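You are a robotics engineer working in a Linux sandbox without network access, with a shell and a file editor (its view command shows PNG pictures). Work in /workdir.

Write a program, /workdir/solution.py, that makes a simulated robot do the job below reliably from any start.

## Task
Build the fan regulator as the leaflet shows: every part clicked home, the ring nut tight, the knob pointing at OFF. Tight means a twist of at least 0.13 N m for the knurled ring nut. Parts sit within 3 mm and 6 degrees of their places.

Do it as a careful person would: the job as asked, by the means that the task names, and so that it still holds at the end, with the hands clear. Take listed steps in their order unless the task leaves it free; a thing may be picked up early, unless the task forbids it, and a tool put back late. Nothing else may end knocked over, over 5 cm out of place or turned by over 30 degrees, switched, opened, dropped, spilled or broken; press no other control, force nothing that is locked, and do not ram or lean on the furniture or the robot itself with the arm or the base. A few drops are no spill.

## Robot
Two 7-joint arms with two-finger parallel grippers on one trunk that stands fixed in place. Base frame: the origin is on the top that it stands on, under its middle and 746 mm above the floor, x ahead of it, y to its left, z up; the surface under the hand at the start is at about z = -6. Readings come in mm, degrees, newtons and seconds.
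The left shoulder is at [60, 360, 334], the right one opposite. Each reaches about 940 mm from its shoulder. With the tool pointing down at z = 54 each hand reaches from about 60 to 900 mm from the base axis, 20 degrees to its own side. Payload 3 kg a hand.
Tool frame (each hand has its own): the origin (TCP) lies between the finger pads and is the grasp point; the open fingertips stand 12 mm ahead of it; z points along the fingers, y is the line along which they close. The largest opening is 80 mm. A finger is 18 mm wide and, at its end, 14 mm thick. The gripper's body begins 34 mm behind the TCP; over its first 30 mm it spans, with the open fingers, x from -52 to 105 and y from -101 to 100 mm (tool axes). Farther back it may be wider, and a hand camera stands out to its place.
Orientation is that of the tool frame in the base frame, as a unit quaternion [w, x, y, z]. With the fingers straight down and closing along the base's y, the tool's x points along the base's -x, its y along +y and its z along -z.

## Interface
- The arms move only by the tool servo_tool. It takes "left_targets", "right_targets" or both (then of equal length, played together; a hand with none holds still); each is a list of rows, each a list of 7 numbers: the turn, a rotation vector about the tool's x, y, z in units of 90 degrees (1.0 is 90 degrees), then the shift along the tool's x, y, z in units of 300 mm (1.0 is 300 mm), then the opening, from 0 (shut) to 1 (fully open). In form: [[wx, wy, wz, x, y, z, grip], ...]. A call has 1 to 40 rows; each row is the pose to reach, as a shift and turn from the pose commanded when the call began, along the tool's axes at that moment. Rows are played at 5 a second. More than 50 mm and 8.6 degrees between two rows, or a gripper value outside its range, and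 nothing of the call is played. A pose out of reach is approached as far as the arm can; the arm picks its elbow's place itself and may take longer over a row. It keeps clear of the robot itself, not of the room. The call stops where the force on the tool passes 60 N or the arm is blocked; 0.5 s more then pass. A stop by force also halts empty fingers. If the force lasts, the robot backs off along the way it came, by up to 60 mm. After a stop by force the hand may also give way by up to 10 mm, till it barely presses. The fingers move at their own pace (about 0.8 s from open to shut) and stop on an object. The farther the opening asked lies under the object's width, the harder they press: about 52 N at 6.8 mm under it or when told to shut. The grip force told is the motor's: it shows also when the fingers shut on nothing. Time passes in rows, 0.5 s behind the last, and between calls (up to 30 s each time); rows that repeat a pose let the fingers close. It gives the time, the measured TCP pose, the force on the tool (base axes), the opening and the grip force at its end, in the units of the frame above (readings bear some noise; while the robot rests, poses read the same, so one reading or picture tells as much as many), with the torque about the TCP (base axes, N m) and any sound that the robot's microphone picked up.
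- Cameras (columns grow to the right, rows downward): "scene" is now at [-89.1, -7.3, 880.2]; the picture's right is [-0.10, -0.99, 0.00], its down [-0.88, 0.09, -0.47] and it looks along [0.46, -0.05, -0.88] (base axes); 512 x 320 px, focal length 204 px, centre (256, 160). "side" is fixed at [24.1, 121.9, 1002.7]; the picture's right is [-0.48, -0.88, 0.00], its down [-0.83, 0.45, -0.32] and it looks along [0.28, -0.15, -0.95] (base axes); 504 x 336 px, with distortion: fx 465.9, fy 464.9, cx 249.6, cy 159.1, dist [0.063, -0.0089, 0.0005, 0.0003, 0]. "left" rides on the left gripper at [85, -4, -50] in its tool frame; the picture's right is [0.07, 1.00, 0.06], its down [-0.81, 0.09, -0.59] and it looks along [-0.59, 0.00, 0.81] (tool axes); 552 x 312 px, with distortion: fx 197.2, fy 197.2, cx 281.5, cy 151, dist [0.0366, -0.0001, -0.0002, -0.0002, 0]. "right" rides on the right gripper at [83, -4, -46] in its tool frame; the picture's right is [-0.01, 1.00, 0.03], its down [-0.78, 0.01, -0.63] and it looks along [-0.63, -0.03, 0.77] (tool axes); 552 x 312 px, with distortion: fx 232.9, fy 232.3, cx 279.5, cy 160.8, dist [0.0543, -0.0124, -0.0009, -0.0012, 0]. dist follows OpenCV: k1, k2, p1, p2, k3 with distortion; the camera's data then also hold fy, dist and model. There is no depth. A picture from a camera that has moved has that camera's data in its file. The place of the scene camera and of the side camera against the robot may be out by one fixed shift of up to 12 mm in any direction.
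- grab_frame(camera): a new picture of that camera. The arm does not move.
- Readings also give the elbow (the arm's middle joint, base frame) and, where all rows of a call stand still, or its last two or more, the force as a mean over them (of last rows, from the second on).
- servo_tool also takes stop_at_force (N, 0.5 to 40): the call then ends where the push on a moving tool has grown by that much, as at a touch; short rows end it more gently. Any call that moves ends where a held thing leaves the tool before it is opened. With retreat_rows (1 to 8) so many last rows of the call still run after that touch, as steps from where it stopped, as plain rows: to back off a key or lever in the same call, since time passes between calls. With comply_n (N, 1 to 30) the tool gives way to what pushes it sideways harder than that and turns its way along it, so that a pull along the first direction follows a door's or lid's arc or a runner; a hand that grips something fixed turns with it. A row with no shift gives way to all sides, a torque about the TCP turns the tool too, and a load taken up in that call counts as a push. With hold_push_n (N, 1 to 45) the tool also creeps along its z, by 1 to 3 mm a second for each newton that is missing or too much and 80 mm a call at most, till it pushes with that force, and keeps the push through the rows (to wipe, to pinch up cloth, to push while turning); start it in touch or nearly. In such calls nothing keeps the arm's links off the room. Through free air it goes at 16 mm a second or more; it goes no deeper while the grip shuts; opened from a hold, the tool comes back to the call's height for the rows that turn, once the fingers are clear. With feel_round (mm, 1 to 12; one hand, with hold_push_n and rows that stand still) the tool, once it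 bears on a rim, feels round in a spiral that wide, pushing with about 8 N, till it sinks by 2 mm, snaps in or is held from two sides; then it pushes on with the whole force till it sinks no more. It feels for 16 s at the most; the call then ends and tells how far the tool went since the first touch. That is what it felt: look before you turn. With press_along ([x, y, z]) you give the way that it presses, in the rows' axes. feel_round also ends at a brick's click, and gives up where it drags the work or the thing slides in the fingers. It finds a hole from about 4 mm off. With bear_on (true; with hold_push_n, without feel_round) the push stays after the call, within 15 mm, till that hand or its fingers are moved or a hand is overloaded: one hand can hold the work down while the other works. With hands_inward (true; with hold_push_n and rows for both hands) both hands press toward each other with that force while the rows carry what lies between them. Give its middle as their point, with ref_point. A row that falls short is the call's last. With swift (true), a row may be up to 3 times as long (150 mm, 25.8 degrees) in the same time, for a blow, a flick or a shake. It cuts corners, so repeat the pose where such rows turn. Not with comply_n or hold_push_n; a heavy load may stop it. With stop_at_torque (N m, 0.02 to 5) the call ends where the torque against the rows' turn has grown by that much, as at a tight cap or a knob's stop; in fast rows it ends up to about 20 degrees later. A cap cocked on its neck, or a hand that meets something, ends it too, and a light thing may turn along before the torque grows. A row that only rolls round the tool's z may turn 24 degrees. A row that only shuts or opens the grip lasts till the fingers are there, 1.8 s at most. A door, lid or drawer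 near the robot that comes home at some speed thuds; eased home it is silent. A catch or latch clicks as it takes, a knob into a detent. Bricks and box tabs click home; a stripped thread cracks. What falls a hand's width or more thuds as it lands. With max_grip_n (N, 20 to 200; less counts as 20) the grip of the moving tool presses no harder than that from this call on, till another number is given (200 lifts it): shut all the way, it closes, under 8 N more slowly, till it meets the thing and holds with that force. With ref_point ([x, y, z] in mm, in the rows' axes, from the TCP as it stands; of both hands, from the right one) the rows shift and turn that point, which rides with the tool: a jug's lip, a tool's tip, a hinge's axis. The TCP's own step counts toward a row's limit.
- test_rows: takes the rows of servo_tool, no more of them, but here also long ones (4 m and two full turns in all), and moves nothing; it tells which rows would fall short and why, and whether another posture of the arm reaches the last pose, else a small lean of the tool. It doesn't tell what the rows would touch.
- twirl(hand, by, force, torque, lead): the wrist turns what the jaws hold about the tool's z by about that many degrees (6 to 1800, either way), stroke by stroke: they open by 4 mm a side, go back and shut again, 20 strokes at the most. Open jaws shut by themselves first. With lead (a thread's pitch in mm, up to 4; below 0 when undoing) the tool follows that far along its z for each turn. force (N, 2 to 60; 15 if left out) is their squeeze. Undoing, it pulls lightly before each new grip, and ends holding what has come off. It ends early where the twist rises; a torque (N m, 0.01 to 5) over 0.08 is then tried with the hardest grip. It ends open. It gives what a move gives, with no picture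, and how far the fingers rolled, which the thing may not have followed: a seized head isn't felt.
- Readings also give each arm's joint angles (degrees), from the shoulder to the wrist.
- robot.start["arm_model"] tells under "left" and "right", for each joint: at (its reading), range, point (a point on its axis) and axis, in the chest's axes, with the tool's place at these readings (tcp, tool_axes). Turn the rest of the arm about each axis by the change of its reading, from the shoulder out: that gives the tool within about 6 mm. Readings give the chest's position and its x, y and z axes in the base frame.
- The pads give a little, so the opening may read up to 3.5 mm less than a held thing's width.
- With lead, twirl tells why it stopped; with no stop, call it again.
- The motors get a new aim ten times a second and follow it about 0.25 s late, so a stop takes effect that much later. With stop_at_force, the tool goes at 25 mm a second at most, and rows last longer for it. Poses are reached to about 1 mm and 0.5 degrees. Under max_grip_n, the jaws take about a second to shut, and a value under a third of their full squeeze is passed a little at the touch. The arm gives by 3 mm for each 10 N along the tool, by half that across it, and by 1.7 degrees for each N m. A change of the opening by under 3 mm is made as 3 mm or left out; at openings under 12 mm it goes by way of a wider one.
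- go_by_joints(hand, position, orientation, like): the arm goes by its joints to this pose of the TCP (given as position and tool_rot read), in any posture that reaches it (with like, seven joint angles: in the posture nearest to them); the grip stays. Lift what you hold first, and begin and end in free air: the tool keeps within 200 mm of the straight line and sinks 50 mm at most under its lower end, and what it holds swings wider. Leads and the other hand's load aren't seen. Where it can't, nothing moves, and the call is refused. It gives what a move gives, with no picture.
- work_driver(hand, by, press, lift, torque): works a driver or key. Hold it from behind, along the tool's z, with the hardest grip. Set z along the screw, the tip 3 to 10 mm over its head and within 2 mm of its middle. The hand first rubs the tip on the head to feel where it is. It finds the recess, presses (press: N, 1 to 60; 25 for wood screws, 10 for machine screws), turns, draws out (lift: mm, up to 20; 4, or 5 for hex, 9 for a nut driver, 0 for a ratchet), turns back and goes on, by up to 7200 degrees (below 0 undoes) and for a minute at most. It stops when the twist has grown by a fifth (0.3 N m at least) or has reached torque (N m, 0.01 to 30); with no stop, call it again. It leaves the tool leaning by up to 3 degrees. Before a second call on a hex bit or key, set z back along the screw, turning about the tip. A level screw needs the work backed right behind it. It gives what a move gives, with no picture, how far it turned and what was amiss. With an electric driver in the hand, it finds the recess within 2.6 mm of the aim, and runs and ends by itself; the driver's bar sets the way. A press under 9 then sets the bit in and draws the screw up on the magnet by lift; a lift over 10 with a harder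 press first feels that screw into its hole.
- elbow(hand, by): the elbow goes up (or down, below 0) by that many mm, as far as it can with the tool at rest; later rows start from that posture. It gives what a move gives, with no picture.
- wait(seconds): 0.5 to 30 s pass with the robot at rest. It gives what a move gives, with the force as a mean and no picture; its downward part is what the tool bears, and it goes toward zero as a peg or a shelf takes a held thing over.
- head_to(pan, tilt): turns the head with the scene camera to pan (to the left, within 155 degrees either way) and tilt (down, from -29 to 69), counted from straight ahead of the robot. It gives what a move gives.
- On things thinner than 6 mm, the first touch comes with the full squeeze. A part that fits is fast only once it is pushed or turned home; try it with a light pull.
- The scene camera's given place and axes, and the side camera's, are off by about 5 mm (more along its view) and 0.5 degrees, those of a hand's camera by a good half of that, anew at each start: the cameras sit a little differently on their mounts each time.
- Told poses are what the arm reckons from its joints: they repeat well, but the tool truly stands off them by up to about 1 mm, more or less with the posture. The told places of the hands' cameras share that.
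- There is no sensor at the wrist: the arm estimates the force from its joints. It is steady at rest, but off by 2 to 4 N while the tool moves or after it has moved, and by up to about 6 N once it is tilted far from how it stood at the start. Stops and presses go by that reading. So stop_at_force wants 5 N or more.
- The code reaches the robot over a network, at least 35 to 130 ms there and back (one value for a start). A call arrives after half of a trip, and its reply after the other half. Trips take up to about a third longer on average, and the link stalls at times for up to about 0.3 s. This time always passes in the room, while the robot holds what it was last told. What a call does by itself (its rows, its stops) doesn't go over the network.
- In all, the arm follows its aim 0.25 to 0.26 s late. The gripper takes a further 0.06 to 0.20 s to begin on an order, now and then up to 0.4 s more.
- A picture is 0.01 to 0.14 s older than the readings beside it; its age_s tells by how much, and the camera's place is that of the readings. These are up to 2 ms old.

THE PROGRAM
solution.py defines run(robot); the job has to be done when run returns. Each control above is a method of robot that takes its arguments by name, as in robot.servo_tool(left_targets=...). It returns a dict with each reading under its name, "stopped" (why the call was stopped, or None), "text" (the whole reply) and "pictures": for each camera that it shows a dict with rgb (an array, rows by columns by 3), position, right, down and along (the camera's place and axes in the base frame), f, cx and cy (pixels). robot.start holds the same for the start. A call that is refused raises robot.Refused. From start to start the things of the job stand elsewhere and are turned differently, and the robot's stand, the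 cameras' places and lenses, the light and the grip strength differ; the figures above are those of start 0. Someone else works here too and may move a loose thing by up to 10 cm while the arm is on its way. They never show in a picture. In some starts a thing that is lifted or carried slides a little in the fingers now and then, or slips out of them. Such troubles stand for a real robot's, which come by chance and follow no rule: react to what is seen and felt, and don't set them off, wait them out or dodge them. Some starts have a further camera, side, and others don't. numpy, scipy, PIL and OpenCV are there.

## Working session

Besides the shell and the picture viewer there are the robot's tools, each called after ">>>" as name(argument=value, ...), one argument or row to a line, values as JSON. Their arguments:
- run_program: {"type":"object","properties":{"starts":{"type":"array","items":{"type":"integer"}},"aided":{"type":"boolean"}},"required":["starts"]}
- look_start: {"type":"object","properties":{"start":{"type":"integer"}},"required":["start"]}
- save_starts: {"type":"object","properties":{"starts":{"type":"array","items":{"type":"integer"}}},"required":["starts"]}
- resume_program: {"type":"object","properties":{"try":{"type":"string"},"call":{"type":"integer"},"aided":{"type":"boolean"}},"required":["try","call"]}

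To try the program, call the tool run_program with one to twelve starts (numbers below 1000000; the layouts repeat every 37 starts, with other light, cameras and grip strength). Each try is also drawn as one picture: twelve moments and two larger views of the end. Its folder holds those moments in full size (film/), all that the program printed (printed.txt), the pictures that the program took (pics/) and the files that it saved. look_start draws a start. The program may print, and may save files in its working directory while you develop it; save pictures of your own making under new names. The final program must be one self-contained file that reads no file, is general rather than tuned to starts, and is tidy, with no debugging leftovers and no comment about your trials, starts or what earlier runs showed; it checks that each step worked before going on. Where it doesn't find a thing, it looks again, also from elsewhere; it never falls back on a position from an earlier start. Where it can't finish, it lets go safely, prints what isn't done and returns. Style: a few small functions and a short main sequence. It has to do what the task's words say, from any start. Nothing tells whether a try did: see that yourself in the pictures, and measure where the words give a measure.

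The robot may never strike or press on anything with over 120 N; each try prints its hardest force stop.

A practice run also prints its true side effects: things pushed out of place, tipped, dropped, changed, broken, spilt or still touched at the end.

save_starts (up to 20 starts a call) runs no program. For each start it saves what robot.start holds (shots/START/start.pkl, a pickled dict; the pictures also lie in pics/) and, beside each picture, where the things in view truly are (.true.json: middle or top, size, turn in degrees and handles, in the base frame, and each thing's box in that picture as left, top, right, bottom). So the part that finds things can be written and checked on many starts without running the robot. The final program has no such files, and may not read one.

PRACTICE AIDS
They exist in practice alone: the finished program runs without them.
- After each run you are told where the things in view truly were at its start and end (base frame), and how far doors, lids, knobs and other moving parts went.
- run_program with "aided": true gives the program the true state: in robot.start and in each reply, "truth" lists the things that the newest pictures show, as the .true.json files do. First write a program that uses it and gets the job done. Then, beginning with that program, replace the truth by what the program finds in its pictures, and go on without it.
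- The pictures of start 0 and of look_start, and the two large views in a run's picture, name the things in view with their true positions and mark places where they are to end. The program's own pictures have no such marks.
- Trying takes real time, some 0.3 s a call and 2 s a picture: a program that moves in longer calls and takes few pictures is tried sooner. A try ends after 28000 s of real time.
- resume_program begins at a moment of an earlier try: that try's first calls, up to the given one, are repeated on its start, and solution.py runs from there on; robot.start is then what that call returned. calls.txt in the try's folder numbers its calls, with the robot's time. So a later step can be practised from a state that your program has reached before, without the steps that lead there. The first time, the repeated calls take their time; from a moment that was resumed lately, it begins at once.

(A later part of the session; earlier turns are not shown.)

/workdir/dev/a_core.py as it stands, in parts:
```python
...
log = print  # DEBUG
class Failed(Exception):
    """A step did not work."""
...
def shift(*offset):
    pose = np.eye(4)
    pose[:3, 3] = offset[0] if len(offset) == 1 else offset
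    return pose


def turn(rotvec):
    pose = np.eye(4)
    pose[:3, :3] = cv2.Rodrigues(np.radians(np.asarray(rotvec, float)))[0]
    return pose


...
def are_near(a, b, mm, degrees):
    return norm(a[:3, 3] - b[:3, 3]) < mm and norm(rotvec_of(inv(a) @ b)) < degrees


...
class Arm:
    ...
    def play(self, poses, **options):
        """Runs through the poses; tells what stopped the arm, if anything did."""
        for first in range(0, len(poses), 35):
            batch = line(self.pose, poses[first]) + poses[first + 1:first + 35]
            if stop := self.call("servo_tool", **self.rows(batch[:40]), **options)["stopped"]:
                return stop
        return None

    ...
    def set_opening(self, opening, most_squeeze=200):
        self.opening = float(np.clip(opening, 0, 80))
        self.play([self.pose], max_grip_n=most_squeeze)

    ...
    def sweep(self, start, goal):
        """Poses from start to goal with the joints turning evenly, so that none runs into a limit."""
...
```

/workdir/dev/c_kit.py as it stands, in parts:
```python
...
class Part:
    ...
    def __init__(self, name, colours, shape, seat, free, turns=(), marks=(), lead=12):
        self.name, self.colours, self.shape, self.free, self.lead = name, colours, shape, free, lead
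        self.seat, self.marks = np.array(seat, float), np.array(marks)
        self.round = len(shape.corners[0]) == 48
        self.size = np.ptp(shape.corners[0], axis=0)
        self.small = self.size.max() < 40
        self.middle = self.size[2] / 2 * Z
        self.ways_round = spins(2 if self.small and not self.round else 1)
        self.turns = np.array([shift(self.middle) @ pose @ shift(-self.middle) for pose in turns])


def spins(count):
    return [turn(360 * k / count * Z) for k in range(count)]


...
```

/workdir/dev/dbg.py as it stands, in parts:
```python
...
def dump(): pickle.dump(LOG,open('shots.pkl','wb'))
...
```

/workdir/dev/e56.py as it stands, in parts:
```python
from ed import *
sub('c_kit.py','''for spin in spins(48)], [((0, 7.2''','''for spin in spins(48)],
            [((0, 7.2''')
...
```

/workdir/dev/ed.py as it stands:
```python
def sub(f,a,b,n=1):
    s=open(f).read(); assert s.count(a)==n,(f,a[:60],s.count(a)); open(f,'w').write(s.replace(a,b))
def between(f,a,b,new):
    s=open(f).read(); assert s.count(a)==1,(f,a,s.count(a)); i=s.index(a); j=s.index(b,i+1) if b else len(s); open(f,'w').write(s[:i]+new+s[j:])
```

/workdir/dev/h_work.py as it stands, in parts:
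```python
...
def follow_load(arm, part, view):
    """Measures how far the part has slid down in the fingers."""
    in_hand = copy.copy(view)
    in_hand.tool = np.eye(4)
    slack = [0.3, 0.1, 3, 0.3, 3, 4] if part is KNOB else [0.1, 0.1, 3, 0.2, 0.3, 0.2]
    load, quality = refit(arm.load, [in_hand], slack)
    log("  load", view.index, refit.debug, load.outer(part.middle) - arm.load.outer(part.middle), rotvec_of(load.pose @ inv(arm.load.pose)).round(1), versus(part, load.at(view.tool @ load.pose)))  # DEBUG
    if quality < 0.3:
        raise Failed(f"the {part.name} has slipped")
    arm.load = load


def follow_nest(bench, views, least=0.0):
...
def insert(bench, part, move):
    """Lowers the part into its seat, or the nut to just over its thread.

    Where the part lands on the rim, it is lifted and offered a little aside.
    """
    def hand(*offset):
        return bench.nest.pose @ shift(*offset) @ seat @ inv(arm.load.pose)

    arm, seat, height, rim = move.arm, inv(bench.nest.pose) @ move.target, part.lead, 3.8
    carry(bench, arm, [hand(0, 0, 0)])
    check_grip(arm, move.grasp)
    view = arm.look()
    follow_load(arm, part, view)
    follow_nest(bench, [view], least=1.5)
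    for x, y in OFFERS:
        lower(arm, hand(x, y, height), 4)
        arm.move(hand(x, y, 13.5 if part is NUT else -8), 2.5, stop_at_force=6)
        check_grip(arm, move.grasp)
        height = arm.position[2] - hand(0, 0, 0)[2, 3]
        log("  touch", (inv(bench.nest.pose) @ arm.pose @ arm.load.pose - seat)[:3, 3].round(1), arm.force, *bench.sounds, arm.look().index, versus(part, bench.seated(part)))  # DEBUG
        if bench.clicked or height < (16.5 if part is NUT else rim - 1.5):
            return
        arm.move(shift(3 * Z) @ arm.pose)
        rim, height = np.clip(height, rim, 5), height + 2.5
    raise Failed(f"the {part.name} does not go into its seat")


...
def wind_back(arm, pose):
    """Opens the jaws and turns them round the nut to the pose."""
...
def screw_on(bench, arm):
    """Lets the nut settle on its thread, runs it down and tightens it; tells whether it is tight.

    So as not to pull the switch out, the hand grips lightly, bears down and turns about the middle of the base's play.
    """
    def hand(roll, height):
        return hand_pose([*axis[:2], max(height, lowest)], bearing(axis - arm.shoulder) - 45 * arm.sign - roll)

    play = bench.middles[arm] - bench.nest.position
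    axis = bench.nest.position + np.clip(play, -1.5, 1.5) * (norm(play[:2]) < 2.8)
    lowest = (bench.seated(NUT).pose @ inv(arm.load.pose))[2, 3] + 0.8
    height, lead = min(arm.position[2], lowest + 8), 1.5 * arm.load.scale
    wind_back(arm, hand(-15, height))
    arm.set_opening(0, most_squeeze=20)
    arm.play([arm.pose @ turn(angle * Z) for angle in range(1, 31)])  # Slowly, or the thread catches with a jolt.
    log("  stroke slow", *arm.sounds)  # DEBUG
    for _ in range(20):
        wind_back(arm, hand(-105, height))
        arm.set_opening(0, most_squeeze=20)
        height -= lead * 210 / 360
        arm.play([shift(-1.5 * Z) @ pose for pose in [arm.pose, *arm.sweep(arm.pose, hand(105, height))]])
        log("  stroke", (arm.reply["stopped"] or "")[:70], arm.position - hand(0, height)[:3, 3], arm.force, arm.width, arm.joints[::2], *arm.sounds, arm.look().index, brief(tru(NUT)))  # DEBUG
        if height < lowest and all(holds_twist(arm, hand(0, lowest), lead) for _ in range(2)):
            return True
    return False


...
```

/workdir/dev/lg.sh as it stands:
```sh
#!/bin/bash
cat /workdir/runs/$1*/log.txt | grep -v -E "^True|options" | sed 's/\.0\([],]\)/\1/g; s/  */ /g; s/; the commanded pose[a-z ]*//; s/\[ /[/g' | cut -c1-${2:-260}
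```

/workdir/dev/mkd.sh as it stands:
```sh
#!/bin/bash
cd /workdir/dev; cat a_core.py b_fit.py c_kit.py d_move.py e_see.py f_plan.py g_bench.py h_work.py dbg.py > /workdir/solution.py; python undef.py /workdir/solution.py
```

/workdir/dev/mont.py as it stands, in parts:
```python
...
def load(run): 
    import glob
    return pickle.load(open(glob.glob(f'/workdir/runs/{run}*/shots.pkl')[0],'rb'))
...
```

```bash
cd /workdir/dev; for d in /workdir/runs/066_*; do echo "== $(basename $d)"; grep -E "stroke|twirl" $d/log.txt | sed 's/\.0\([],]\)/\1/g; s/  */ /g; s/\[ /[/g' | cut -c1-150 | head -5; done; cat e58.py e59.py e60.py e61.py
```

```text
== 066_start1026
 stroke slow
 stroke [0.13 -0.15 -0.01] [-1.1 0.5 2.5] 19.6 [87.3 -26.6 27.3 42.3] 190 None
 stroke [-0.27 -0.05 -0.19] [-0.6 -1.5 1.2] 20.7 [88.3 -27.4 28.2 41.6] 191 None
 stroke [0.03 -0.05 -0.57] [-0.5 0.7 2.4] 19.6 [88.2 -27.4 28.4 41.4] 192 None
 stroke [0.63 -0.05 -0.54] [-1.3 -0.9 2.1] 20.7 [88.7 -28. 29.2 40.8] 193 None
== 066_start1033
 stroke slow
 stroke [-0.55 0.39 0.01] [-0.9 1.1 4.8] 19.8 [17.1 19.4 -15.5 -138.8] pop 124 None
 stroke [0.75 -0.21 -0.18] [1.8 -0.9 3.7] 20.8 [15.4 20.8 -15.6 -138.8] pop snap 125 None
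 stroke [0.25 -0.61 -0.16] [0.6 0. 4.8] 20.2 [14.6 21.6 -16.2 -138.2] pop snap 126 None
 stroke [-0.25 -0.01 -0.35] [-2.8 -1. 3.5] 19.9 [12.8 22.8 -18.7 -136.5] pop snap 127 None
== 066_start1037
 stroke slow
 stroke [1.42 -0.66 0.17] [0.6 -0.8 4.2] 19.7 [3.1 51. -52. -115.8] pop 154 None
 stroke [0.12 -0.06 -0.21] [-0.9 0.4 2.6] 21.0 [3.4 50.8 -52.3 -115.3] pop snap 155 None
 stroke [0.12 -0.26 -0.18] [-0.5 -0.6 4.5] 20.8 [3.2 50.9 -52.7 -115.3] pop snap 156 None
 stroke [-0.78 0.54 0.14] [-3.2 -1.4 5.2] 19.7 [3.2 50.8 -52.5 -114.9] pop snap 157 None
== 066_start1038
 stroke slow
 stroke [-0.31 -0.01 -0.01] [-1.4 -2.2 5.4] 20.4 [42.8 2.6 -2.7 -148.2] 124 None
 stroke [-0.11 0.29 0.04] [-4.1 3.3 9.3] 21.8 [43.2 2.4 -1.2 -148.9] 125 None
 stroke [0.09 0.19 0.09] [-0.1 1. 6.7] 21.1 [42.7 2.7 -2.5 -148.2] 126 None
 stroke [0.19 -0.11 -0.66] [2.7 0.1 5.9] 20.4 [40. 4.9 -4.9 -146.4] 127 None
== 066_start1039
 stroke slow
 stroke [0.14 -0.31 -0.24] [-0.7 1.6 3.3] 21.7 [5.6 36.3 -32.8 -126.7] pop 127 None
 stroke [-0.16 -0.31 -0.09] [-1.2 -0.9 4.7] 20.5 [4.8 36.7 -34.3 -125.6] pop snap 128 None
 stroke [0.14 -0.11 0.16] [0.8 5.1 12.6] 21.3 [4.1 37.3 -35.3 -124.2] pop snap 129 None
 stroke [0.24 -0.31 -0.09] [1.5 1.6 8.2] 21.7 [4.2 37.2 -35.4 -124.2] pop snap 130 None
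== 066_start1040
 stroke slow
 stroke [0.06 0.06 0.22] [-0.9 -0.4 2.6] 19.4 [87.9 -28.2 27.3 40.4] 145 None
 stroke [0.76 -0.34 -0.56] [-0.6 -0.3 4.1] 20.7 [88.5 -28.8 28.4 40. ] 146 None
 stroke [0.46 -0.34 -0.44] [1.1 0.3 4.7] 19.4 [88.7 -29. 28.4 40. ] 147 None
 stroke [0.46 0.26 -0.23] [0.4 -0.8 4.6] 20.7 [88.5 -28.7 28.8 39.4] 148 None
== 066_start1041
 stroke slow
 stroke [0.3 -0.55 -0.19] [4.6 0.3 7.2] 22.0 [43.7 6.2 -5.6 -146. ] 122 None
 stroke [-0.5 0.45 -0.32] [-0.3 1.6 2.1] 20.6 [41.6 8. -7.4 -144.4] 123 None
 stroke [0.5 -0.35 0.04] [3.1 0.7 6.5] 21.8 [41.2 8.3 -7.4 -144.5] 124 None
 stroke [0.1 -0.25 0.1 ] [4.4 0. 6.4] 22.0 [41.5 8. -7.5 -144.5] 125 None
== 066_start1042
 stroke slow
 stroke [0.29 0.06 0.07] [-2.4 -2.9 4.7] 20.9 [94.5 -28.9 29.9 40. ] 123 None
 stroke [0.59 0.06 -0.81] [1. 1.7 2.8] 20.9 [94.7 -29.1 30.2 40. ] 124 None
 stroke [0.59 -0.04 -0.09] [-0.2 -0.5 3.9] 19.8 [94.9 -29.2 30.4 40.1] 125 None
 stroke [0.19 -0.24 -0.37] [1.9 0.2 2.9] 20.9 [95. -29.2 30.2 40.2] 126 None
== 066_start1044
 stroke slow
 stroke [-0.06 -0.18 -0.32] [-0.1 4.9 3.4] 20.0 [34.4 14.6 -14. -139.9] 154 None
 stroke [0.04 -0.08 -0.19] [-0.3 4.8 6.6] 21.1 [32.3 16.2 -16.3 -138. ] 155 None
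 stroke [0.14 0.12 0.15] [-2.1 4.7 6.4] 21.0 [30.3 17.8 -18.6 -135.8] 156 None
 stroke [0.44 -0.08 -0.02] [-2. 8. 10.] 20.0 [28.9 19. -18.7 -136.2] 157 None
== 066_start1046
 stroke slow
 stroke [0.32 -0.26 -0.33] [-1.7 1.1 3.5] 21.9 [-6. 50.9 -49.1 -114.9] 198 None
 stroke [0.02 0.04 -0.46] [-0.7 -0.1 3.6] 22.1 [-6.2 50.9 -49.1 -115.5] 199 None
 stroke [0.22 0.24 -0.4 ] [-0.4 -1.1 3.1] 20.8 [-5.6 50.4 -49.9 -114.8] 200 None
 stroke [0.22 0.14 0.06] [-2.2 1.1 5.5] 21.9 [-5.9 50.6 -49.8 -114.9] 201 None
== 066_start1048
 stroke slow
 stroke [0.06 -0.3 -0.3 ] [0.3 1.8 2.5] 21.8 [33.5 14.9 -15.3 -138.7] 143 None
 stroke [0.76 -0.4 -0.54] [0.9 0.9 3.7] 21.8 [33.5 14.8 -14.7 -139.3] 144 None
 stroke [0.46 -0.4 -0.59] [0.1 -2.4 6.7] 20.5 [31.6 16.4 -16.4 -138.1] 145 None
 stroke [0.76 0.1 -0.24] [0.8 -0.8 1.9] 21.8 [29.3 18.4 -16.8 -138.3] 146 None
== 066_start6
 stroke slow
 stroke [0.97 0.28 0.35] [1. 0.8 5.3] 20.3 [83.1 -17.3 17.2 48.8] pop 165 None
 stroke [0.17 0.28 -0.53] [-0.2 1.4 3.6] 21.1 [82. -16.2 17. 48.8] pop snap 166 None
 stroke [0.37 0.28 -0.31] [-0.2 1.5 4.1] 20.4 [81.8 -16. 16.6 48.9] pop snap 167 None
 stroke [0.67 0.28 -0.19] [-0.6 1.6 6.1] 20.2 [83.4 -17.6 17.7 48.5] pop snap 168 None
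from ed import *
between('h_work.py','def press(bench, part, force)','        trace.append','''def press(bench, part):
    """Pushes down till the part clicks or the push is firm, then eases off. The arm gives 0.3 mm a newton."""
    arm, firm = bench.active, 20 if part is DIAL else 54
    trace = []  # DEBUG
    for _ in range(16):
        step = min(0.3 * (firm + 4 - arm.force[2]), 2.5)
        if bench.clicked or arm.force[2] > firm or arm.move(shift(-step * Z) @ arm.pose, 1.5):
            break
''')
sub('h_work.py','press(bench, part, 55)','press(bench, part)')
sub('h_work.py','press(bench, part, 51)','press(bench, part)')
from ed import *
sub('h_work.py','''def rise(bench, arm):
    arm.move(raised''','''def rise(bench, arm):
    """Lifts the hand clear of everything near it; tells what stopped it, if anything did."""
    return arm.move(raised''')
sub('h_work.py','''    rise(bench, arm)
    for pose in itertools.islice(poses, 12):''','''    if rise(bench, arm):
        raise Failed("the part did not come up with the hand")
    for pose in itertools.islice(poses, 12):''')
sub('h_work.py','arm.move(shift(-5 * Z) @ pose, 2.5, stop_at_force=6)','arm.move(shift(-15 * Z) @ pose, 2.5, stop_at_force=6)')
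sub('h_work.py','''            return rise(bench, arm)
''','''            rise(bench, arm)
            return
''')
sub('h_work.py','STEPS = 12','STEPS = 20')
from ed import *
sub('h_work.py','''    arm.play(arm.sweep(arm.pose, placed(pose, arm.position)))
    arm.raise_elbow()
''','''    start = raised(arm.pose, pose[2, 3])
    arm.play([start, *arm.sweep(start, placed(pose, start[:3, 3]))])
    arm.raise_elbow()
''')
sub('h_work.py','''        arm.play(arm.sweep(arm.pose, hand(105, height - 0.3)))
''','''        arm.play([shift(-2.8 * Z) @ pose for pose in [arm.pose, *arm.sweep(arm.pose, hand(105, height))]])
''')
sub('h_work.py','''    The grip is light, and the hand turns about the middle of the base's play, so as not to lever the switch out.
''','''    So as not to pull the switch out, the hand grips lightly, bears down and turns about the middle of the base's play.
''')
from ed import *
sub('h_work.py','''    arm.set_opening(0, most_squeeze=20)  # A grip across the others draws the base to the hand's axis.
''','''    arm.set_opening(0, most_squeeze=20)
    arm.play([arm.pose @ turn(angle * Z) for angle in range(1, 31)])  # Slowly, or the thread catches with a jolt.
    log("  stroke slow", *arm.sounds)  # DEBUG
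''')
```

```bash
cd /workdir/dev; cat e57.py; ls /workdir/runs | tail -30
```

```text
from ed import *
between('a_core.py','    def play(self, poses','    def is_at','''    def play(self, poses, **options):
        """Runs through the poses; tells what stopped the arm, if anything did."""
        for first in range(0, len(poses), 30):
            batch = line(self.pose, poses[first]) + poses[first + 1:first + 30]
            if stop := self.call("servo_tool", **self.rows(batch[:40]), **options)["stopped"]:
                return stop
        return None

''')
sub('d_move.py','''            if arm.play(path):
                log("   stopped", arm.reply["stopped"][:120], arm.position, arm.joints)  # DEBUG
                raise Failed("the arm was stopped on its way")
''','''            stop = arm.play(path)
            if stop: log("   stopped", stop[:120], arm.position, arm.joints)  # DEBUG
            if stop and "near the other arm" not in stop:
                raise Failed("the part slipped out" if "left the tool" in stop else "the arm was stopped on its way")
''')
between('g_bench.py','def find_bench','def take_stock','''def measure_bench(bench, views):
    """Finds the mat and the leaflet in the views, then measures the nest from close by."""
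    mat, mat_quality = find_mat(views)
    leaflet, leaflet_quality = find_leaflet(views, mat.like(NEST))
    log("mat q%.2f" % mat_quality, mat.position, "leaflet q%.2f" % leaflet_quality, leaflet.outer([0, 193, 0]), TRUTH and brief(TRUTH.get("fan regulator leaflet")))  # DEBUG
    if min(mat_quality, leaflet_quality) < 0.2:
        raise Failed("the kit's mat and leaflet were not found")
    bench.nests, bench.leaflet = dict.fromkeys(bench.arms, mat.like(NEST)), leaflet
    bench.walls = [Thing(WALLS, mat.pose)]
    for arm in sorted(bench.arms, key=lambda arm: arm is not bench.active):
        calibrate(bench, arm, views)
    bench.leaflet, _ = find_leaflet(views, bench.nest)
    log("leaflet", bench.leaflet.outer([0, 193, 0]))  # DEBUG


''')
open('g_bench.py','a').write('''

def find_kit(bench):
    """Finds the nest and the parts round it, looking again from elsewhere if need be."""
    for _ in range(4):
        try:
            views = survey(bench)
            measure_bench(bench, views)
            return take_stock(bench, views)
        except Failed as failure:
            print(f"Looking again: {failure}.")
    raise Failed("the kit was not found")
''')
sub('g_bench.py','''                views.append(arm.look())
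    return views


def calibrate''','''                views.append(arm.look())
    if not views:
        raise Failed("no hand got to look at the table")
    return views


def calibrate''')
sub('h_work.py','    take_stock(bench, find_bench(bench))\n','    find_kit(bench)\n')
between('h_work.py','def press(arm, force)','        trace.append','''def press(bench, part, force):
    """Pushes down till the part clicks or the force is reached, then eases off. The arm gives 0.3 mm a newton."""
    arm, force = bench.active, 20 if part is DIAL else force
    trace = []  # DEBUG
    for _ in range(15):
        step = min(0.3 * (force + 4 - norm(arm.force)), 2.5)
        if bench.clicked or norm(arm.force) > force or arm.move(shift(-step * Z) @ arm.pose, 1.5):
            break
''')
sub('h_work.py','press(arm, 52)','press(bench, part, 55)')
sub('h_work.py','press(arm, 0 if bench.clicked else 20 if part is DIAL else 46)','press(bench, part, 51)')
sub('h_work.py','''    bench.sounds.clear()
    for part in bench.fitted:
        if not any(part in hidden.get(other, ()) for other in bench.fitted):
''','''    for part in bench.fitted:
        if not any(part in hidden.get(other, ()) for other in bench.fitted):
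            bench.sounds.clear()
''')
sub('h_work.py','''    for _ in range(20):
        wind_back(arm, hand(-105, height))
''','''    wind_back(arm, hand(-15, height))
    arm.set_opening(0, most_squeeze=20)  # A grip across the others draws the base to the hand's axis.
    for _ in range(20):
        wind_back(arm, hand(-105, height))
''')
056_start1033
056_start1034
056_start1035
056_start6
057_start1017
058_start1017
059_start1017
060_start1017
060_start1026
060_start1033
060_start1036
060_start1037
060_start6
061_start6
062_start6
063_start6
064_start6
065_start6
066_start1026
066_start1033
066_start1037
066_start1038
066_start1039
066_start1040
066_start1041
066_start1042
066_start1044
066_start1046
066_start1048
066_start6
```

```bash
cd /workdir/dev; cat > k1.py <<'E'
import glob,re,numpy as np
rows=[]
for d in sorted(glob.glob('/workdir/runs/05[156]_*')+glob.glob('/workdir/runs/06[06]_*')):
    try: L=open(d+'/log.txt').read().splitlines()
    except: continue
    part=None;cur=None
    for l in L:
        if not l.startswith(' ') and ' t' in l and 'call' in l: part=l.split(' t')[0] if not l.startswith('terminal') else 'terminal'
        if l.startswith(' picked'): side=l.split()[1]
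        if l.startswith('  load'):
            v=re.findall(r'\[([^\]]*)\]',l); cur=dict(run=d.split('/')[-1],part=part,side=side,dz=float(v[0].split()[2]),q=l.split()[2],touch=[],press=None); rows.append(cur)
        if l.startswith('  touch') and cur: cur['touch'].append(float(re.findall(r'\[([^\]]*)\]',l)[0].split()[2])); cur['snap']='snap' in l
        if l.startswith('  press') and cur and cur['press'] is None: cur['press']=l.strip()
import pickle; pickle.dump(rows,open('k1.pkl','wb'))
import matplotlib
E
python k1.py 2>/dev/null; cat > k2.py <<'E'
import pickle,numpy as np
rows=pickle.load(open('k1.pkl','rb'))
for p in ['circuit board','rotary switch','small capacitor','medium capacitor','large capacitor','terminal','ceramic resistor','cover','dial plate','ring nut','knob']:
    R=[r for r in rows if r['part']==p and r['touch']]
    dz=np.array([r['dz'] for r in R]); t=np.array([r['touch'][-1] for r in R]); 
    ok=np.array([not r.get('snap') for r in R])
    print(p,len(R),'dz pct',np.percentile(dz,[0,5,25,50,75,95,100]).round(1),'touch',np.percentile(t[ok],[0,5,25,50,75,95,100]).round(1),'raw',np.percentile((t+dz)[ok],[0,5,25,50,75,95,100]).round(1), 'multi',sum(len(r['touch'])>1 for r in R))
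for r in rows:
    if r['part'] in ('rotary switch','small capacitor','medium capacitor','large capacitor','terminal','ceramic resistor') and (abs(r['dz'])>0.9 or len(r['touch'])>1 or 'NO' in (r['press'] or '')):
        print(r['run'],r['part'][:7],r['side'][0],r['q'],r['dz'],r['touch'],(r['press'] or '')[-22:])
E
python k2.py
```

```text
circuit board 52 dz pct [-0.4 -0.2  0.   0.3  0.6  1.   2.9] touch [0.  0.5 0.7 1.1 1.3 1.9 1.9] raw [0.9 1.1 1.3 1.4 1.5 1.7 4.8] multi 2
rotary switch 54 dz pct [-0.9 -0.7  0.   0.2  0.6  1.2  2.6] touch [-0.3  0.4  0.9  1.2  1.5  1.9  2.2] raw [0.3 1.1 1.3 1.4 1.5 1.8 4.1] multi 4
small capacitor 59 dz pct [-1.  -0.5  0.2  0.4  0.8  1.4  1.4] touch [0.2 0.7 0.9 1.2 2.2 5.1 5.7] raw [0.7 1.1 1.4 1.5 2.5 6.3 6.6] multi 13
medium capacitor 53 dz pct [-1.7 -0.8  0.1  0.4  0.7  1.2  1.6] touch [0.1 0.3 0.8 1.  1.5 3.2 6.2] raw [0.6 1.  1.2 1.3 1.5 3.4 5.3] multi 6
large capacitor 52 dz pct [-1.4 -0.5  0.2  0.5  0.8  1.8  3.3] touch [0.  0.3 0.7 0.9 1.3 2.2 2.7] raw [1.  1.1 1.3 1.4 1.6 3.7 4.2] multi 2
terminal 51 dz pct [-1.  -0.6 -0.2  0.1  0.3  1.8  3.1] touch [-0.1  0.7  1.   1.3  1.5  1.6  1.7] raw [1.1 1.1 1.2 1.3 1.4 2.6 3.5] multi 3
ceramic resistor 51 dz pct [-0.5 -0.1  0.3  0.5  0.8  1.9  2.8] touch [-0.2  0.4  0.5  0.7  1.   1.3  2. ] raw [0.4 1.1 1.2 1.4 1.5 2.7 3.2] multi 0
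cover 51 dz pct [-1.2 -0.6 -0.3  0.   0.3  0.7  3.8] touch [0.2 0.6 0.8 1.1 1.3 1.6 1.6] raw [0.3 0.6 0.8 1.  1.2 1.5 4.6] multi 1
dial plate 51 dz pct [-1.1 -0.8 -0.4 -0.2  0.   0.5  1. ] touch [-0.5 -0.2  0.1  0.4  0.8  1.2  2.2] raw [-0.3 -0.2  0.   0.2  0.5  0.9  1.8] multi 5
ring nut 51 dz pct [-0.9 -0.7 -0.4 -0.2  0.   0.5  1.8] touch [12.7 13.  13.2 13.4 13.6 14.1 14.3] raw [12.  12.4 12.9 13.3 13.7 14.2 15.3] multi 0
knob 51 dz pct [-0.4 -0.   0.2  0.5  0.7  1.1  1.3] touch [0.2 0.4 0.8 1.  1.4 1.6 1.8] raw [0.8 1.1 1.4 1.5 1.7 1.9 2. ] multi 16
051_start1002 large c l q0.79/0.79 1.87 [0.6] 8 42.1/40 40.3/43 snap
051_start1003 small c r q0.65/0.65 1.23 [-1.1] press snap
051_start1003 ceramic r q0.74/0.74 1.34 [0.3] 0 39.2/10 38.0/15 snap
051_start1006 rotary  r q0.47/0.47 1.78 [-0.3] 5 40.7/34 39.8/39 snap
051_start1006 small c l q0.78/0.78 1.16 [0.2] /8 41.0/8 40.0/12 snap
051_start1006 medium  l q0.75/0.75 1.47 [-1.4] ess 40.1/6 40.1/6 snap
051_start1006 large c r q0.74/0.74 1.34 [0.3] 0 40.8/10 39.8/12 snap
051_start1006 termina r q0.58/0.58 1.38 [-0.1] /6 40.1/6 39.1/12 snap
051_start1006 ceramic r q0.76/0.76 1.66 [-0.2] 7 40.4/15 39.6/19 snap
051_start1011 small c r q0.66/0.66 1.35 [5.6, 5.5, 5.7, 5.6, 5.3, 5.5, 5.6, 5.5, 5.2, 5.3, 5.1, 5.3, 5.1, 5.2, 5.3, 4.9, 5.1, 5.1, 5.2, 5.1, 5.1] 
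051_start1011 small c r q0.74/0.74 1.14 [5.7, 5.7, 5.8, 5.6, 5.6, 5.6, 5.5, 5.5, 5.5, 5.4, 5.5, 5.3, 5.2, 5.2, 5.2, 5.3, 5.1, 5.1, 5.2, 5.1, 5.1] 
051_start1011 small c l q0.69/0.69 0.49 [6.3, 6.1, 6.1, 5.9, 5.9, 6.2, 6.0, 6.2, 6.1, 6.0, 5.8, 6.0, 6.0, 5.9, 5.9, 6.0, 5.9, 5.9, 5.8, 6.0, 5.7] 
051_start1011 small c r q0.70/0.70 1.38 [5.7, 5.4, 5.6, 5.5, 5.2, 5.4, 5.2, 5.3, 5.2, 5.3, 5.3, 5.3, 5.2, 5.5, 5.3, 5.4, 5.2, 5.2, 5.0, 5.4, 5.2] 
051_start1011 small c l q0.74/0.74 0.75 [5.9, 5.9, 5.8, 6.0, 5.7, 5.7, 5.9, 5.6, 5.7, 5.7, 5.9, 5.7, 5.5, 5.6, 4.9, 4.6, 4.8, 4.7, 4.7, 4.6, 4.5] 
051_start1011 small c r q0.64/0.64 0.85 [5.2, 5.2, 4.7, 5.1, 4.9, 5.0, 4.8, 4.8, 4.9, 4.8, 4.8, 4.5, 4.6, 4.5, 4.6, 4.7, 4.7, 4.8, 4.9, 4.4, 4.6] 
051_start1011 small c r q0.69/0.69 1.43 [4.6, 4.8, 4.5, 5.0, 4.6, 4.9, 4.6, 4.8, 4.7, 4.5, 4.5, 4.4, 4.3, 4.5, 4.5, 4.9, 4.6, 5.0, 5.0, 4.5, 4.6] 
051_start1011 small c l q0.66/0.66 0.42 [5.4, 5.3, 5.2, 5.2, 4.9, 5.3, 5.0, 4.9, 4.9, 4.8, 4.6, 4.5, 4.5, 4.7, 4.8, 4.6, 5.1, 4.9, 4.7, 4.8, 4.7] 
051_start1012 small c l q0.76/0.74 1.0 [-0.3] press snap
051_start1012 medium  l q0.77/0.77 0.91 [-0.7] press snap
051_start1013 small c r q0.73/0.74 1.03 [0.7] 5 39.6/25 38.5/29 snap
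051_start1013 large c r q0.73/0.73 1.19 [0.3] 4 39.4/45 38.3/50 snap
055_start1016 rotary  r q0.40/0.39 0.22 [1.2] .9/45 38.8/50 NO CLICK
055_start1016 rotary  r q0.44/0.45 -0.91 [1.2] 5 37.8/43 37.0/47 snap
055_start1016 medium  r q0.62/0.62 -0.19 [3.9, 2.8, 1.6] 5 39.0/15 37.9/20 snap
055_start1017 termina r q0.55/0.55 -0.12 [4.3, 1.6] 9 43.2/14 42.1/18 snap
055_start1022 small c l q0.69/0.69 1.43 [-0.8] press snap
055_start1022 medium  l q0.70/0.70 1.05 [-0.9] press snap
055_start1022 termina r q0.43/0.56 2.59 [0.9] 6 43.8/14 42.7/18 snap
055_start1024 rotary  l q0.39/0.41 0.9 [3.4, 3.2, 2.1] ess 46.5/3 46.5/3 snap
055_start1024 small c l q0.69/0.69 1.1 [-0.5] press snap
055_start1024 medium  r q0.72/0.72 1.07 [-1.1] press snap
055_start1024 termina r q0.26/0.55 3.06 [-0.4] press snap
055_start1025 large c r q0.17/0.71 2.92 [0.5] /6 45.9/6 44.7/12 snap
055_start1026 small c r q0.76/0.76 -0.96 [2.3] 6 41.1/32 39.6/37 snap
055_start1026 medium  r q0.69/0.69 -1.27 [2.7, 2.7, 2.8, 5.1, 5.2, 5.3, 5.1, 2.5] 5 40.9/22 40.1/25 snap
055_start1026 termina r q0.46/0.68 2.19 [-0.3] ess 42.8/2 42.8/2 snap
055_start1027 rotary  r q0.48/0.48 0.91 [0.4] 5 42.8/27 42.2/33 snap
055_start1027 medium  r q0.69/0.69 0.91 [2.8, 0.4] 5 43.2/11 42.2/14 snap
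055_start1027 ceramic r q0.77/0.77 2.32 [0.4] 5 44.9/16 43.9/22 snap
056_start1019 medium  r q0.71/0.71 1.43 [-1.3] press snap
056_start1019 large c r q0.71/0.71 1.35 [0.0] 5 43.8/16 42.7/21 snap
056_start1026 termina r q0.50/0.53 1.27 [1.5] /5 42.6/5 41.4/11 snap
056_start1028 medium  l q0.62/0.62 1.11 [0.1] ess 39.0/7 39.0/7 snap
056_start1028 large c l q0.75/0.75 1.25 [-0.0] 6 40.1/30 39.2/33 snap
056_start1028 ceramic r q0.58/0.58 1.08 [0.4] 5 40.7/12 39.8/16 snap
056_start1030 medium  l q0.63/0.63 1.1 [0.2] /5 41.0/5 39.9/11 snap
056_start1030 large c l q0.72/0.72 1.01 [0.6] 4 41.5/12 40.5/16 snap
056_start1030 ceramic l q0.70/0.70 1.15 [0.4] /5 41.0/9 40.0/13 snap
056_start1034 rotary  r q0.40/0.41 -0.93 [2.4, 2.2] /5 43.0/5 42.1/12 snap
056_start1034 termina r q0.53/0.52 -0.98 [0.9] press snap
056_start1035 small c r q0.64/0.64 0.6 [3.4, 3.3, -0.3] press snap
056_start6 small c r q0.66/0.66 0.91 [-0.7] press snap
060_start1017 large c l q0.64/0.64 1.58 [0.3] press snap
060_start1026 rotary  l q0.53/0.52 1.02 [-0.8] press snap
060_start1026 small c r q0.72/0.72 0.18 [3.3, 1.2] 6 42.2/34 41.2/39 snap
060_start1026 medium  r q0.66/0.66 -1.7 [3.0, 2.9, 2.8, 5.4, 5.4, 5.4, 5.1, 2.9] 5 41.3/16 40.3/21 snap
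060_start1026 large c r q0.79/0.79 -1.37 [2.7, 2.8, 2.7, 5.2, 2.7] 7 39.9/43 39.0/47 snap
060_start1033 small c r q0.82/0.82 0.49 [2.7, 2.4, 3.7, 3.7, 3.2, 3.6, 3.2, 3.8, 1.1] ess 43.8/7 43.8/7 snap
060_start1037 medium  r q0.58/0.58 -0.81 [2.6, 3.4, 3.4, 5.8, 5.9, 5.8, 5.9, 5.9, 3.3] 6 43.7/30 41.2/31 snap
060_start1037 ceramic r q0.09/0.65 2.76 [0.4] /6 45.4/6 44.4/12 snap
060_start6 rotary  r q0.51/0.51 0.6 [2.8, 0.3] ess 38.6/5 38.6/5 snap
060_start6 large c r q0.71/0.71 1.54 [2.2] 2/0 39.5/4 38.6/9 snap
066_start1026 small c r q0.79/0.79 0.36 [2.6, 1.2] 5 42.4/34 41.1/38 snap
066_start1026 medium  r q0.69/0.69 -0.89 [3.8, 3.6, 3.7, 6.0, 5.3, 6.2, 3.7, 6.1, 3.6, 6.2, 6.2, 6.3, 6.2, 6.2, 5.9, 6.3, 6.3, 6.1, 6.0, 6.0, 6.2] 
066_start1026 large c r q0.77/0.77 -0.92 [2.3] 7 39.9/43 38.9/46 snap
066_start1037 large c r q0.73/0.73 0.18 [2.8, 1.3] 5 41.6/43 40.6/47 snap
066_start1037 ceramic r q0.68/0.68 2.06 [0.7] 0 44.7/10 43.6/13 snap
066_start1040 large c l q0.67/0.68 1.03 [-0.7] press snap
066_start1041 termina r q0.57/0.54 -0.08 [3.1, 0.2] press snap
066_start1044 ceramic r q0.68/0.68 1.24 [-1.1] press snap
066_start1046 rotary  r q0.27/0.46 2.6 [1.5] /8 47.1/8 46.2/12 snap
066_start1046 large c r q0.20/0.78 3.26 [0.9] 2/14 42.3/16 thud snap
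066_start1048 small c r q0.70/0.69 -0.93 [4.4, 5.0, 2.9] press snap
066_start6 rotary  r q0.48/0.47 1.43 [2.4, -1.2] press snap
066_start6 medium  r q0.70/0.70 1.63 [2.2] .4/54 38.7/55 NO CLICK
066_start6 large c r q0.72/0.72 1.77 [2.0] .4/49 41.3/53 NO CLICK
066_start6 termina r q0.44/0.44 0.18 [3.4, 0.9] /5 38.7/5 37.7/10 snap
```

```bash
cd /workdir/dev; for r in 061 062 063 064 065; do echo "== $r"; ./lg.sh ${r}_start6 140 | head -24; done; ls -t | head -12
```

```text
== 061
== 062
== 063
== 064
== 065
k2.py
k1.pkl
k1.py
m.png
v4.py
h_work.py
e61.py
xp.py
a_core.py
e60.py
res.py
dbg.pycat: '/workdir/runs/061_start6*/log.txt': No such file or directory
cat: '/workdir/runs/062_start6*/log.txt': No such file or directory
cat: '/workdir/runs/063_start6*/log.txt': No such file or directory
cat: '/workdir/runs/064_start6*/log.txt': No such file or directory
cat: '/workdir/runs/065_start6*/log.txt': No such file or directory
```

```bash
cd /workdir/dev; cat xp.py; for r in 061 062 063 064 065; do echo "== $r"; ls /workdir/runs/${r}_start6; head -20 /workdir/runs/${r}_start6/printed.txt | cut -c1-200; done; ls -t /workdir | head
```

```text
import numpy as np
def show(k,r): print(k,r['right_position'],r['right_contact_force'],r['right_moment'],r['right_width'],r['right_grip_force'],r.get('heard'))
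def tr(robot):
    t=robot.grab_frame(camera='right')['truth']; print('   ',[(x['name'][-6:],x['centre'],x['yaw'],x['tilt'],x['foot_top_z']) for x in t if x['name'] in('knurled ring nut','rotary switch')])
== 061
calls.txt
film
film.png
pics
printed.txt
solution.py
0 [308.4, 181.9, 68.1] [-1.3, 1.0, 0.5] [-0.12, -0.22, -0.17] 20.8 20.2 pop
    [('switch', [309.0, 182.0, 43.0], -89.0, 0), (' cover', [309.0, 182.0, 29.0], -89.0, 0), ('ng nut', [309.0, 182.0, 58.0], 111.0, 0)]
1 [308.8, 181.7, 68.0] [-1.6, 0.1, 0.3] [-0.08, -0.4, -0.12] 20.8 20.8 None
2 [308.4, 181.5, 67.9] [-1.6, 0.6, -0.1] [-0.22, -0.19, -0.19] 20.8 19.8 None
3 [308.5, 181.6, 67.7] [-0.5, 1.1, 0.9] [-0.07, 0.01, -0.22] 20.8 20.3 None
4 [308.5, 181.8, 67.7] [-1.0, 1.1, 0.4] [-0.14, -0.14, -0.19] 20.8 20.3 None
5 [308.1, 182.1, 67.7] [-0.6, -0.2, 0.5] [-0.12, -0.11, -0.17] 20.8 20.6 None
6 [308.1, 181.7, 67.6] [-1.4, 0.1, 0.5] [-0.1, -0.28, -0.06] 20.8 19.9 None
7 [308.1, 181.7, 67.5] [-0.1, 1.7, 0.6] [-0.25, -0.08, -0.11] 20.8 20.1 None
8 [308.1, 181.7, 67.4] [0.7, 1.5, 1.0] [-0.21, 0.03, -0.21] 20.8 20.7 None
9 [308.0, 181.4, 67.3] [-1.1, 1.7, 0.3] [-0.09, -0.13, -0.12] 20.8 20.0 None
10 [308.1, 181.4, 67.3] [-1.1, 1.8, 0.3] [-0.39, -0.17, -0.24] 20.8 20.6 None
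11 [308.1, 181.4, 67.2] [-1.2, 0.8, 1.2] [0.0, -0.22, -0.18] 20.8 20.7 None
12 [308.0, 181.6, 67.1] [-1.7, 0.7, 3.7] [-0.27, -0.28, -0.2] 20.8 20.9 None
13 [308.0, 181.7, 67.1] [-1.3, 0.4, 2.8] [-0.13, -0.05, -0.21] 20.8 20.1 None
    [('switch', [309.0, 182.0, 43.0], -90.0, 0), (' cover', [309.0, 182.0, 29.0], -89.0, 0), ('ng nut', [309.0, 182.0, 58.0], -84.0, 0)]
== 062
calls.txt
film
film.png
pics
printed.txt
solution.py
    [('switch', [309.0, 182.0, 43.0], -89.0, 0, [19.0, 67.0]), ('ng nut', [309.0, 182.0, 59.0], 126.0, 0, [55.0, 62.0])]
wait [308.8, 182.0, 68.2] [-0.5, 1.1, 0.3] [-0.24, -0.26, -0.23] 20.8 20.4 None
0 [308.8, 182.0, 68.2] [0.0, 0.3, 0.1] [-0.21, -0.09, -0.17] 20.8 20.8 None
1 [308.7, 182.0, 68.1] [-0.1, 0.6, 0.7] [-0.24, -0.12, -0.19] 20.8 19.8 None
2 [308.8, 181.9, 68.1] [-0.1, 1.1, 1.0] [-0.11, 0.01, -0.18] 20.8 19.8 None
3 [308.8, 181.9, 68.1] [-1.1, 1.2, 1.0] [-0.15, -0.06, -0.16] 20.8 19.6 None
4 [308.8, 181.9, 68.1] [-1.3, 1.1, 0.8] [-0.18, -0.14, -0.15] 20.8 20.7 None
5 [308.8, 181.9, 68.1] [-1.7, 0.9, 1.1] [-0.19, -0.18, -0.19] 20.8 20.3 None
6 [308.8, 181.9, 68.1] [-1.5, 0.7, 1.0] [-0.22, -0.24, -0.1] 20.8 20.1 None
7 [308.8, 181.8, 68.1] [-1.3, 0.9, 1.2] [-0.28, -0.27, -0.03] 20.8 20.3 None
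== 063
calls.txt
film
film.png
pics
printed.txt
solution.py
slow [308.8, 181.7, 68.0] [-2.2, 0.4, 0.1] [-0.09, -0.28, -0.14] 20.8 20.2 None
    [('switch', [309.0, 182.0, 43.0], -89.0, 0, [19.0, 67.0]), ('ng nut', [309.0, 182.0, 58.0], 96.0, 0, [55.0, 62.0])]
0 [308.9, 181.9, 67.9] [0.7, -1.1, 1.8] [-0.27, -0.15, -0.22] 20.8 20.8 None
1 [308.8, 181.6, 67.8] [-1.0, 0.8, 0.5] [-0.13, -0.17, -0.07] 20.8 19.8 None
2 [308.7, 181.7, 67.5] [-0.6, 1.9, 0.1] [-0.23, 0.01, -0.15] 20.8 20.3 None
3 [308.6, 181.7, 67.4] [-1.8, 0.7, 0.1] [-0.08, -0.18, -0.25] 20.8 20.3 None
4 [308.5, 181.8, 67.3] [-0.4, 1.0, -0.2] [-0.12, -0.08, -0.28] 20.8 20.6 None
5 [308.5, 182.0, 67.2] [-1.1, 0.6, -0.6] [-0.09, -0.1, -0.18] 20.8 19.9 None
    [('switch', [309.0, 182.0, 43.0], -89.0, 0, [19.0, 67.0]), ('ng nut', [309.0, 182.0, 58.0], -84.0, 0, [54.0, 61.0])]
== 064
calls.txt
film
film.png
pics
printed.txt
solution.py
sin [308.2, 182.3, 67.0] [0.1, -2.1, 8.6] [-0.3, 0.02, -0.18] 20.8 19.7 None
    [('switch', [309.0, 182.0, 43.0], -89.0, 0, [19.0, 67.0]), ('ng nut', [309.0, 182.0, 58.0], -83.0, 0, [54.0, 61.0])]
== 065
calls.txt
film
film.png
printed.txt
solution.py
0 0 None None [0.0, 0.1, 4.3] -29.2
1 1 None None [-2.8, -1.7, 3.7] -29.2
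2 2 None None [-0.4, 0.7, 0.5] -26.7
3 3 None None [-0.3, -0.7, 1.8] -27.2
4 0 None None [-2.9, -0.7, 7.7] -25.0
5 1 None None [-2.5, -0.9, 4.5] -23.7
6 2 None None [-0.4, 1.3, 0.7] -22.3
7 3 None None [0.3, 1.7, 0.2] -21.3
8 0 None None [0.2, 0.2, 4.0] -20.4
9 1 None None [0.3, 0.1, 7.4] -18.1
10 2 None None [1.7, -1.0, 1.1] -17.0
11 3 None None [2.2, -1.4, 0.6] -16.1
12 0 None None [1.4, 1.9, 4.8] -15.6
13 1 None None [-0.3, 0.1, 4.1] -22.0
14 2 None None [0.9, 0.0, 0.7] -22.2
15 3 None None [1.1, 2.9, 0.4] -21.5
16 0 None None [-3.2, 0.4, 6.2] -20.7
17 1 None None [-1.2, -0.1, 7.0] -20.8
18 2 None None [-0.4, -0.2, 0.8] -20.0
19 3 None None [-0.7, 3.5, 0.9] -19.7
dev
runs
solution.py
__pycache__
shots
pics
start0
```

```bash
cd /workdir/runs; for r in 061 062 063 064 065; do echo "== $r"; tail -n +5 ${r}_start6/solution.py | cut -c1-220; done; cut -c1-100 065_start6/printed.txt | grep -c . ; grep -E "pop|snap" 065_start6/printed.txt | head
```

```text
== 061
        print(k,r['right_position'],r['right_contact_force'],r['right_moment'],r['right_width'],r['right_grip_force'],r.get('heard'))
        if k in(0,13) or r.get('heard'):
            t=robot.grab_frame(camera='right')['truth']; print('   ',[(x['name'][-6:],x['centre'],x['yaw'],x['tilt']) for x in t if x['name'] in('knurled ring nut','rotary switch','regulator cover')])
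== 062
def run(robot):
    tr(robot); show('wait',robot.wait(seconds=1))
    for k in range(8):
        r=robot.servo_tool(right_targets=[[0,0,2/90,0,0,0,0]]); show(k,r)
        if r.get('heard'): tr(robot)
== 063
def run(robot):
    r=robot.servo_tool(right_targets=[[0,0,j/90,0,0,0.004*j/300,0] for j in range(1,31)]); show('slow',r); tr(robot)
    for k in range(6):
        r=robot.servo_tool(right_targets=[[0,0,7.5*j/90,0,0,0.03*j/300,0] for j in (1,2,3,4)]); show(k,r)
        if r.get('heard'): tr(robot)
    tr(robot)
== 064
def run(robot):
    s=(1-np.cos(np.linspace(0,np.pi,41)[1:]))/2
    r=robot.servo_tool(right_targets=[[0,0,210*j/90,0,0,(0.82*j+2.5)/300,0] for j in s]); show('sin',r); tr(robot)
== 065
from scipy.spatial.transform import Rotation as Ro
def pose(r):
    w,x,y,z=r['right_tool_rot']; return np.array(r['right_position']),Ro.from_quat([x,y,z,w])
def run(robot):
    rng=np.random.default_rng(1); r=robot.start; p0=np.array([308.3,181.9,68.3])
    ease=(1-np.cos(np.linspace(0,np.pi,41)[1:]))/2; lin=np.linspace(0,1,29)[1:]
    def stroke(s,sign,pre,grip=0): return robot.servo_tool(right_targets=[[0,0,sign*210*j/90,0,0,(sign*0.82*j*(grip==0)+pre)/300,grip] for j in s])
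    def grip(g,**k): return robot.servo_tool(right_targets=[[0]*6+[g]],**k)
    def to(r,p):
        for _ in range(3):
            q,R=pose(r)
            if np.linalg.norm(p-q)>0.5: r=robot.servo_tool(right_targets=[[0,0,0,*(0.7*R.inv().apply(p-q)/300),0.4]])
        return r
    for _ in range(2):
        stroke(ease,1,2.5); grip(0.4); r=stroke(lin,-1,-2.5,0.4); p0[2]-=0.82; to(r,p0); grip(0,max_grip_n=20)
    res={}
    for k in range(32):
        mode=k%4; s=[ease,lin][mode%2]; pre=[2.5,0.3][mode//2]
        r=stroke(s,1,pre); h=r.get('heard'); r2=grip(0.4); res.setdefault(mode,[]).append(h); print(k,mode,h,r2.get('heard'),r['right_contact_force'],r['right_joint angles'][2])
        to(r2,p0-[0,0,0.82]); grip(0,max_grip_n=20); r=stroke(ease,-1,2.5); r2=grip(0.4); res.setdefault('back',[]).append(r.get('heard'))
        if mode==3: off=np.r_[rng.uniform(-1.1,1.1,2),0]
        elif k<3: off=np.zeros(3)
        if abs(r2['right_joint angles'][2])>25: r2=robot.elbow(hand='right',by=150)
        to(r2,p0+off); grip(0,max_grip_n=20)
    print(res)
33
```

```bash
cd /workdir/dev; mkdir -p old/v66; cp a_core.py b_fit.py c_kit.py d_move.py e_see.py f_plan.py g_bench.py h_work.py old/v66/; cat > e62.py <<'E'
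from ed import *
between('h_work.py','''    arm.set_opening(0, most_squeeze=20)
    arm.play([arm.pose @ turn(angle * Z) for angle in range(1, 31)])''','''        log("  stroke", (arm''','''    arm.set_opening(0, most_squeeze=20)  # A grip across the others draws the base to the hand's axis.
    for _ in range(20):
        wind_back(arm, hand(-105, height))
        arm.set_opening(0, most_squeeze=20)
        height -= lead * 210 / 360
        arm.play([arm.pose @ shift(1.5 * Z) @ turn(angle ** 2 / 30 * Z) for angle in range(35)])
        log("  stroke slow", arm.position - hand(0, height)[:3, 3], arm.force, *arm.sounds)  # DEBUG
        arm.play(arm.sweep(arm.pose, hand(105, height)))
''')
sub('h_work.py','''    So as not to pull the switch out, the hand grips lightly, bears down and turns about the middle of the base's play.
''','''    So as not to pull the switch out, the hand grips lightly, bears down, begins each stroke slowly
    and turns about the middle of the base's play.
''')
sub('h_work.py','''        raise Failed(f"the {part.name} has slipped")
    arm.load = load
''','''        raise Failed(f"the {part.name} has slipped")
    if not (part.in_pocket and are_near(load.pose, arm.load.pose, 1.9, 5)):  # Less is felt better than seen.
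        arm.load = load
''')
sub('c_kit.py','''        self.ways_round = spins(2 if self.small and not self.round else 1)
''','''        self.in_pocket = self.small and not self.round
        self.ways_round = spins(2 if self.in_pocket else 1)
''')
sub('h_work.py','''        rim, height = np.clip(height, rim, 5), height + 2.5
''','''        rim, height = height if rim < height < 7 and part.in_pocket else rim, height + 2.5
''')
E
python e62.py; grep -n "rim" h_work.py; python - <<'E'
import pickle
rows=pickle.load(open('/workdir/dev/k1.pkl','rb'))
for r in rows:
    if r['part'] in ('circuit board','cover','dial plate','knob') and len(r['touch'])>1: print(r['run'],r['part'],r['dz'],r['touch'])
E
```

```text
18:    rim = thing.outer(part.shape.edges[:, :3])
19:    gap = (rim[:, 2] - bench.floor(rim)).min()
194:    Where the part lands on the rim, it is lifted and offered a little aside.
199:    arm, seat, height, rim = move.arm, inv(bench.nest.pose) @ move.target, part.lead, 3.8
211:        if bench.clicked or height < (16.5 if part is NUT else rim - 1.5):
214:        rim, height = height if rim < height < 7 and part.in_pocket else rim, height + 2.5
051_start1003 circuit board 0.66 [6.9, 0.6]
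051_start1008 knob 0.47 [11.9, 11.1, 11.5, 11.9, -0.1]
051_start1013 knob 0.59 [10.6, 1.1]
051_start1014 dial plate 0.31 [10.5, 0.0]
051_start1014 knob 0.65 [11.5, 0.8]
055_start1016 dial plate -0.67 [10.8, 0.6]
055_start1016 knob 1.09 [10.5, 9.2, 10.3, 10.8, 10.7, 0.6]
055_start1017 knob -0.01 [11.9, 10.5, 11.9, 10.8, 11.6, 1.4]
056_start1026 knob 0.43 [11.3, 11.5, 11.4, 0.9]
056_start1030 dial plate -1.09 [12.6, 11.8, 1.3]
056_start1033 knob 0.03 [11.2, 1.5]
056_start1035 dial plate -0.41 [11.0, 1.0]
056_start1035 knob 0.37 [10.9, 1.3]
056_start6 cover -1.17 [3.1, 1.6]
056_start6 dial plate -0.18 [2.5, 0.3]
056_start6 knob 0.57 [11.3, 10.7, 11.1, 10.1, 11.0, 11.2, 0.9]
060_start1026 knob 0.46 [11.0, 11.3, 11.1, 11.2, 11.2, 11.2, 0.7]
060_start1033 knob 0.52 [11.2, 11.3, 11.2, 11.1, 0.2]
060_start6 knob 0.74 [10.4, 0.5]
066_start1026 knob 0.27 [11.3, 0.9]
066_start1040 knob 0.08 [11.2, 1.5]
066_start1048 knob -0.01 [11.6, 12.0, 12.6, 11.8, 11.4, 1.6]
066_start6 circuit board 0.64 [6.0, 1.1]
066_start6 knob 0.2 [11.3, 0.6]
```

```bash
cd /workdir/dev; cat > e63.py <<'E'
from ed import *
sub('h_work.py','''        rim, height = height if rim < height < 7 and part.in_pocket else rim, height + 2.5
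''','''        if height < 13:  # Higher up it has met a neighbour.
            rim = np.clip(height, rim, 7)
        height += 2.5
''')
E
python e63.py; ./mkd.sh
```

```text
unused __getattr__
unused os
```

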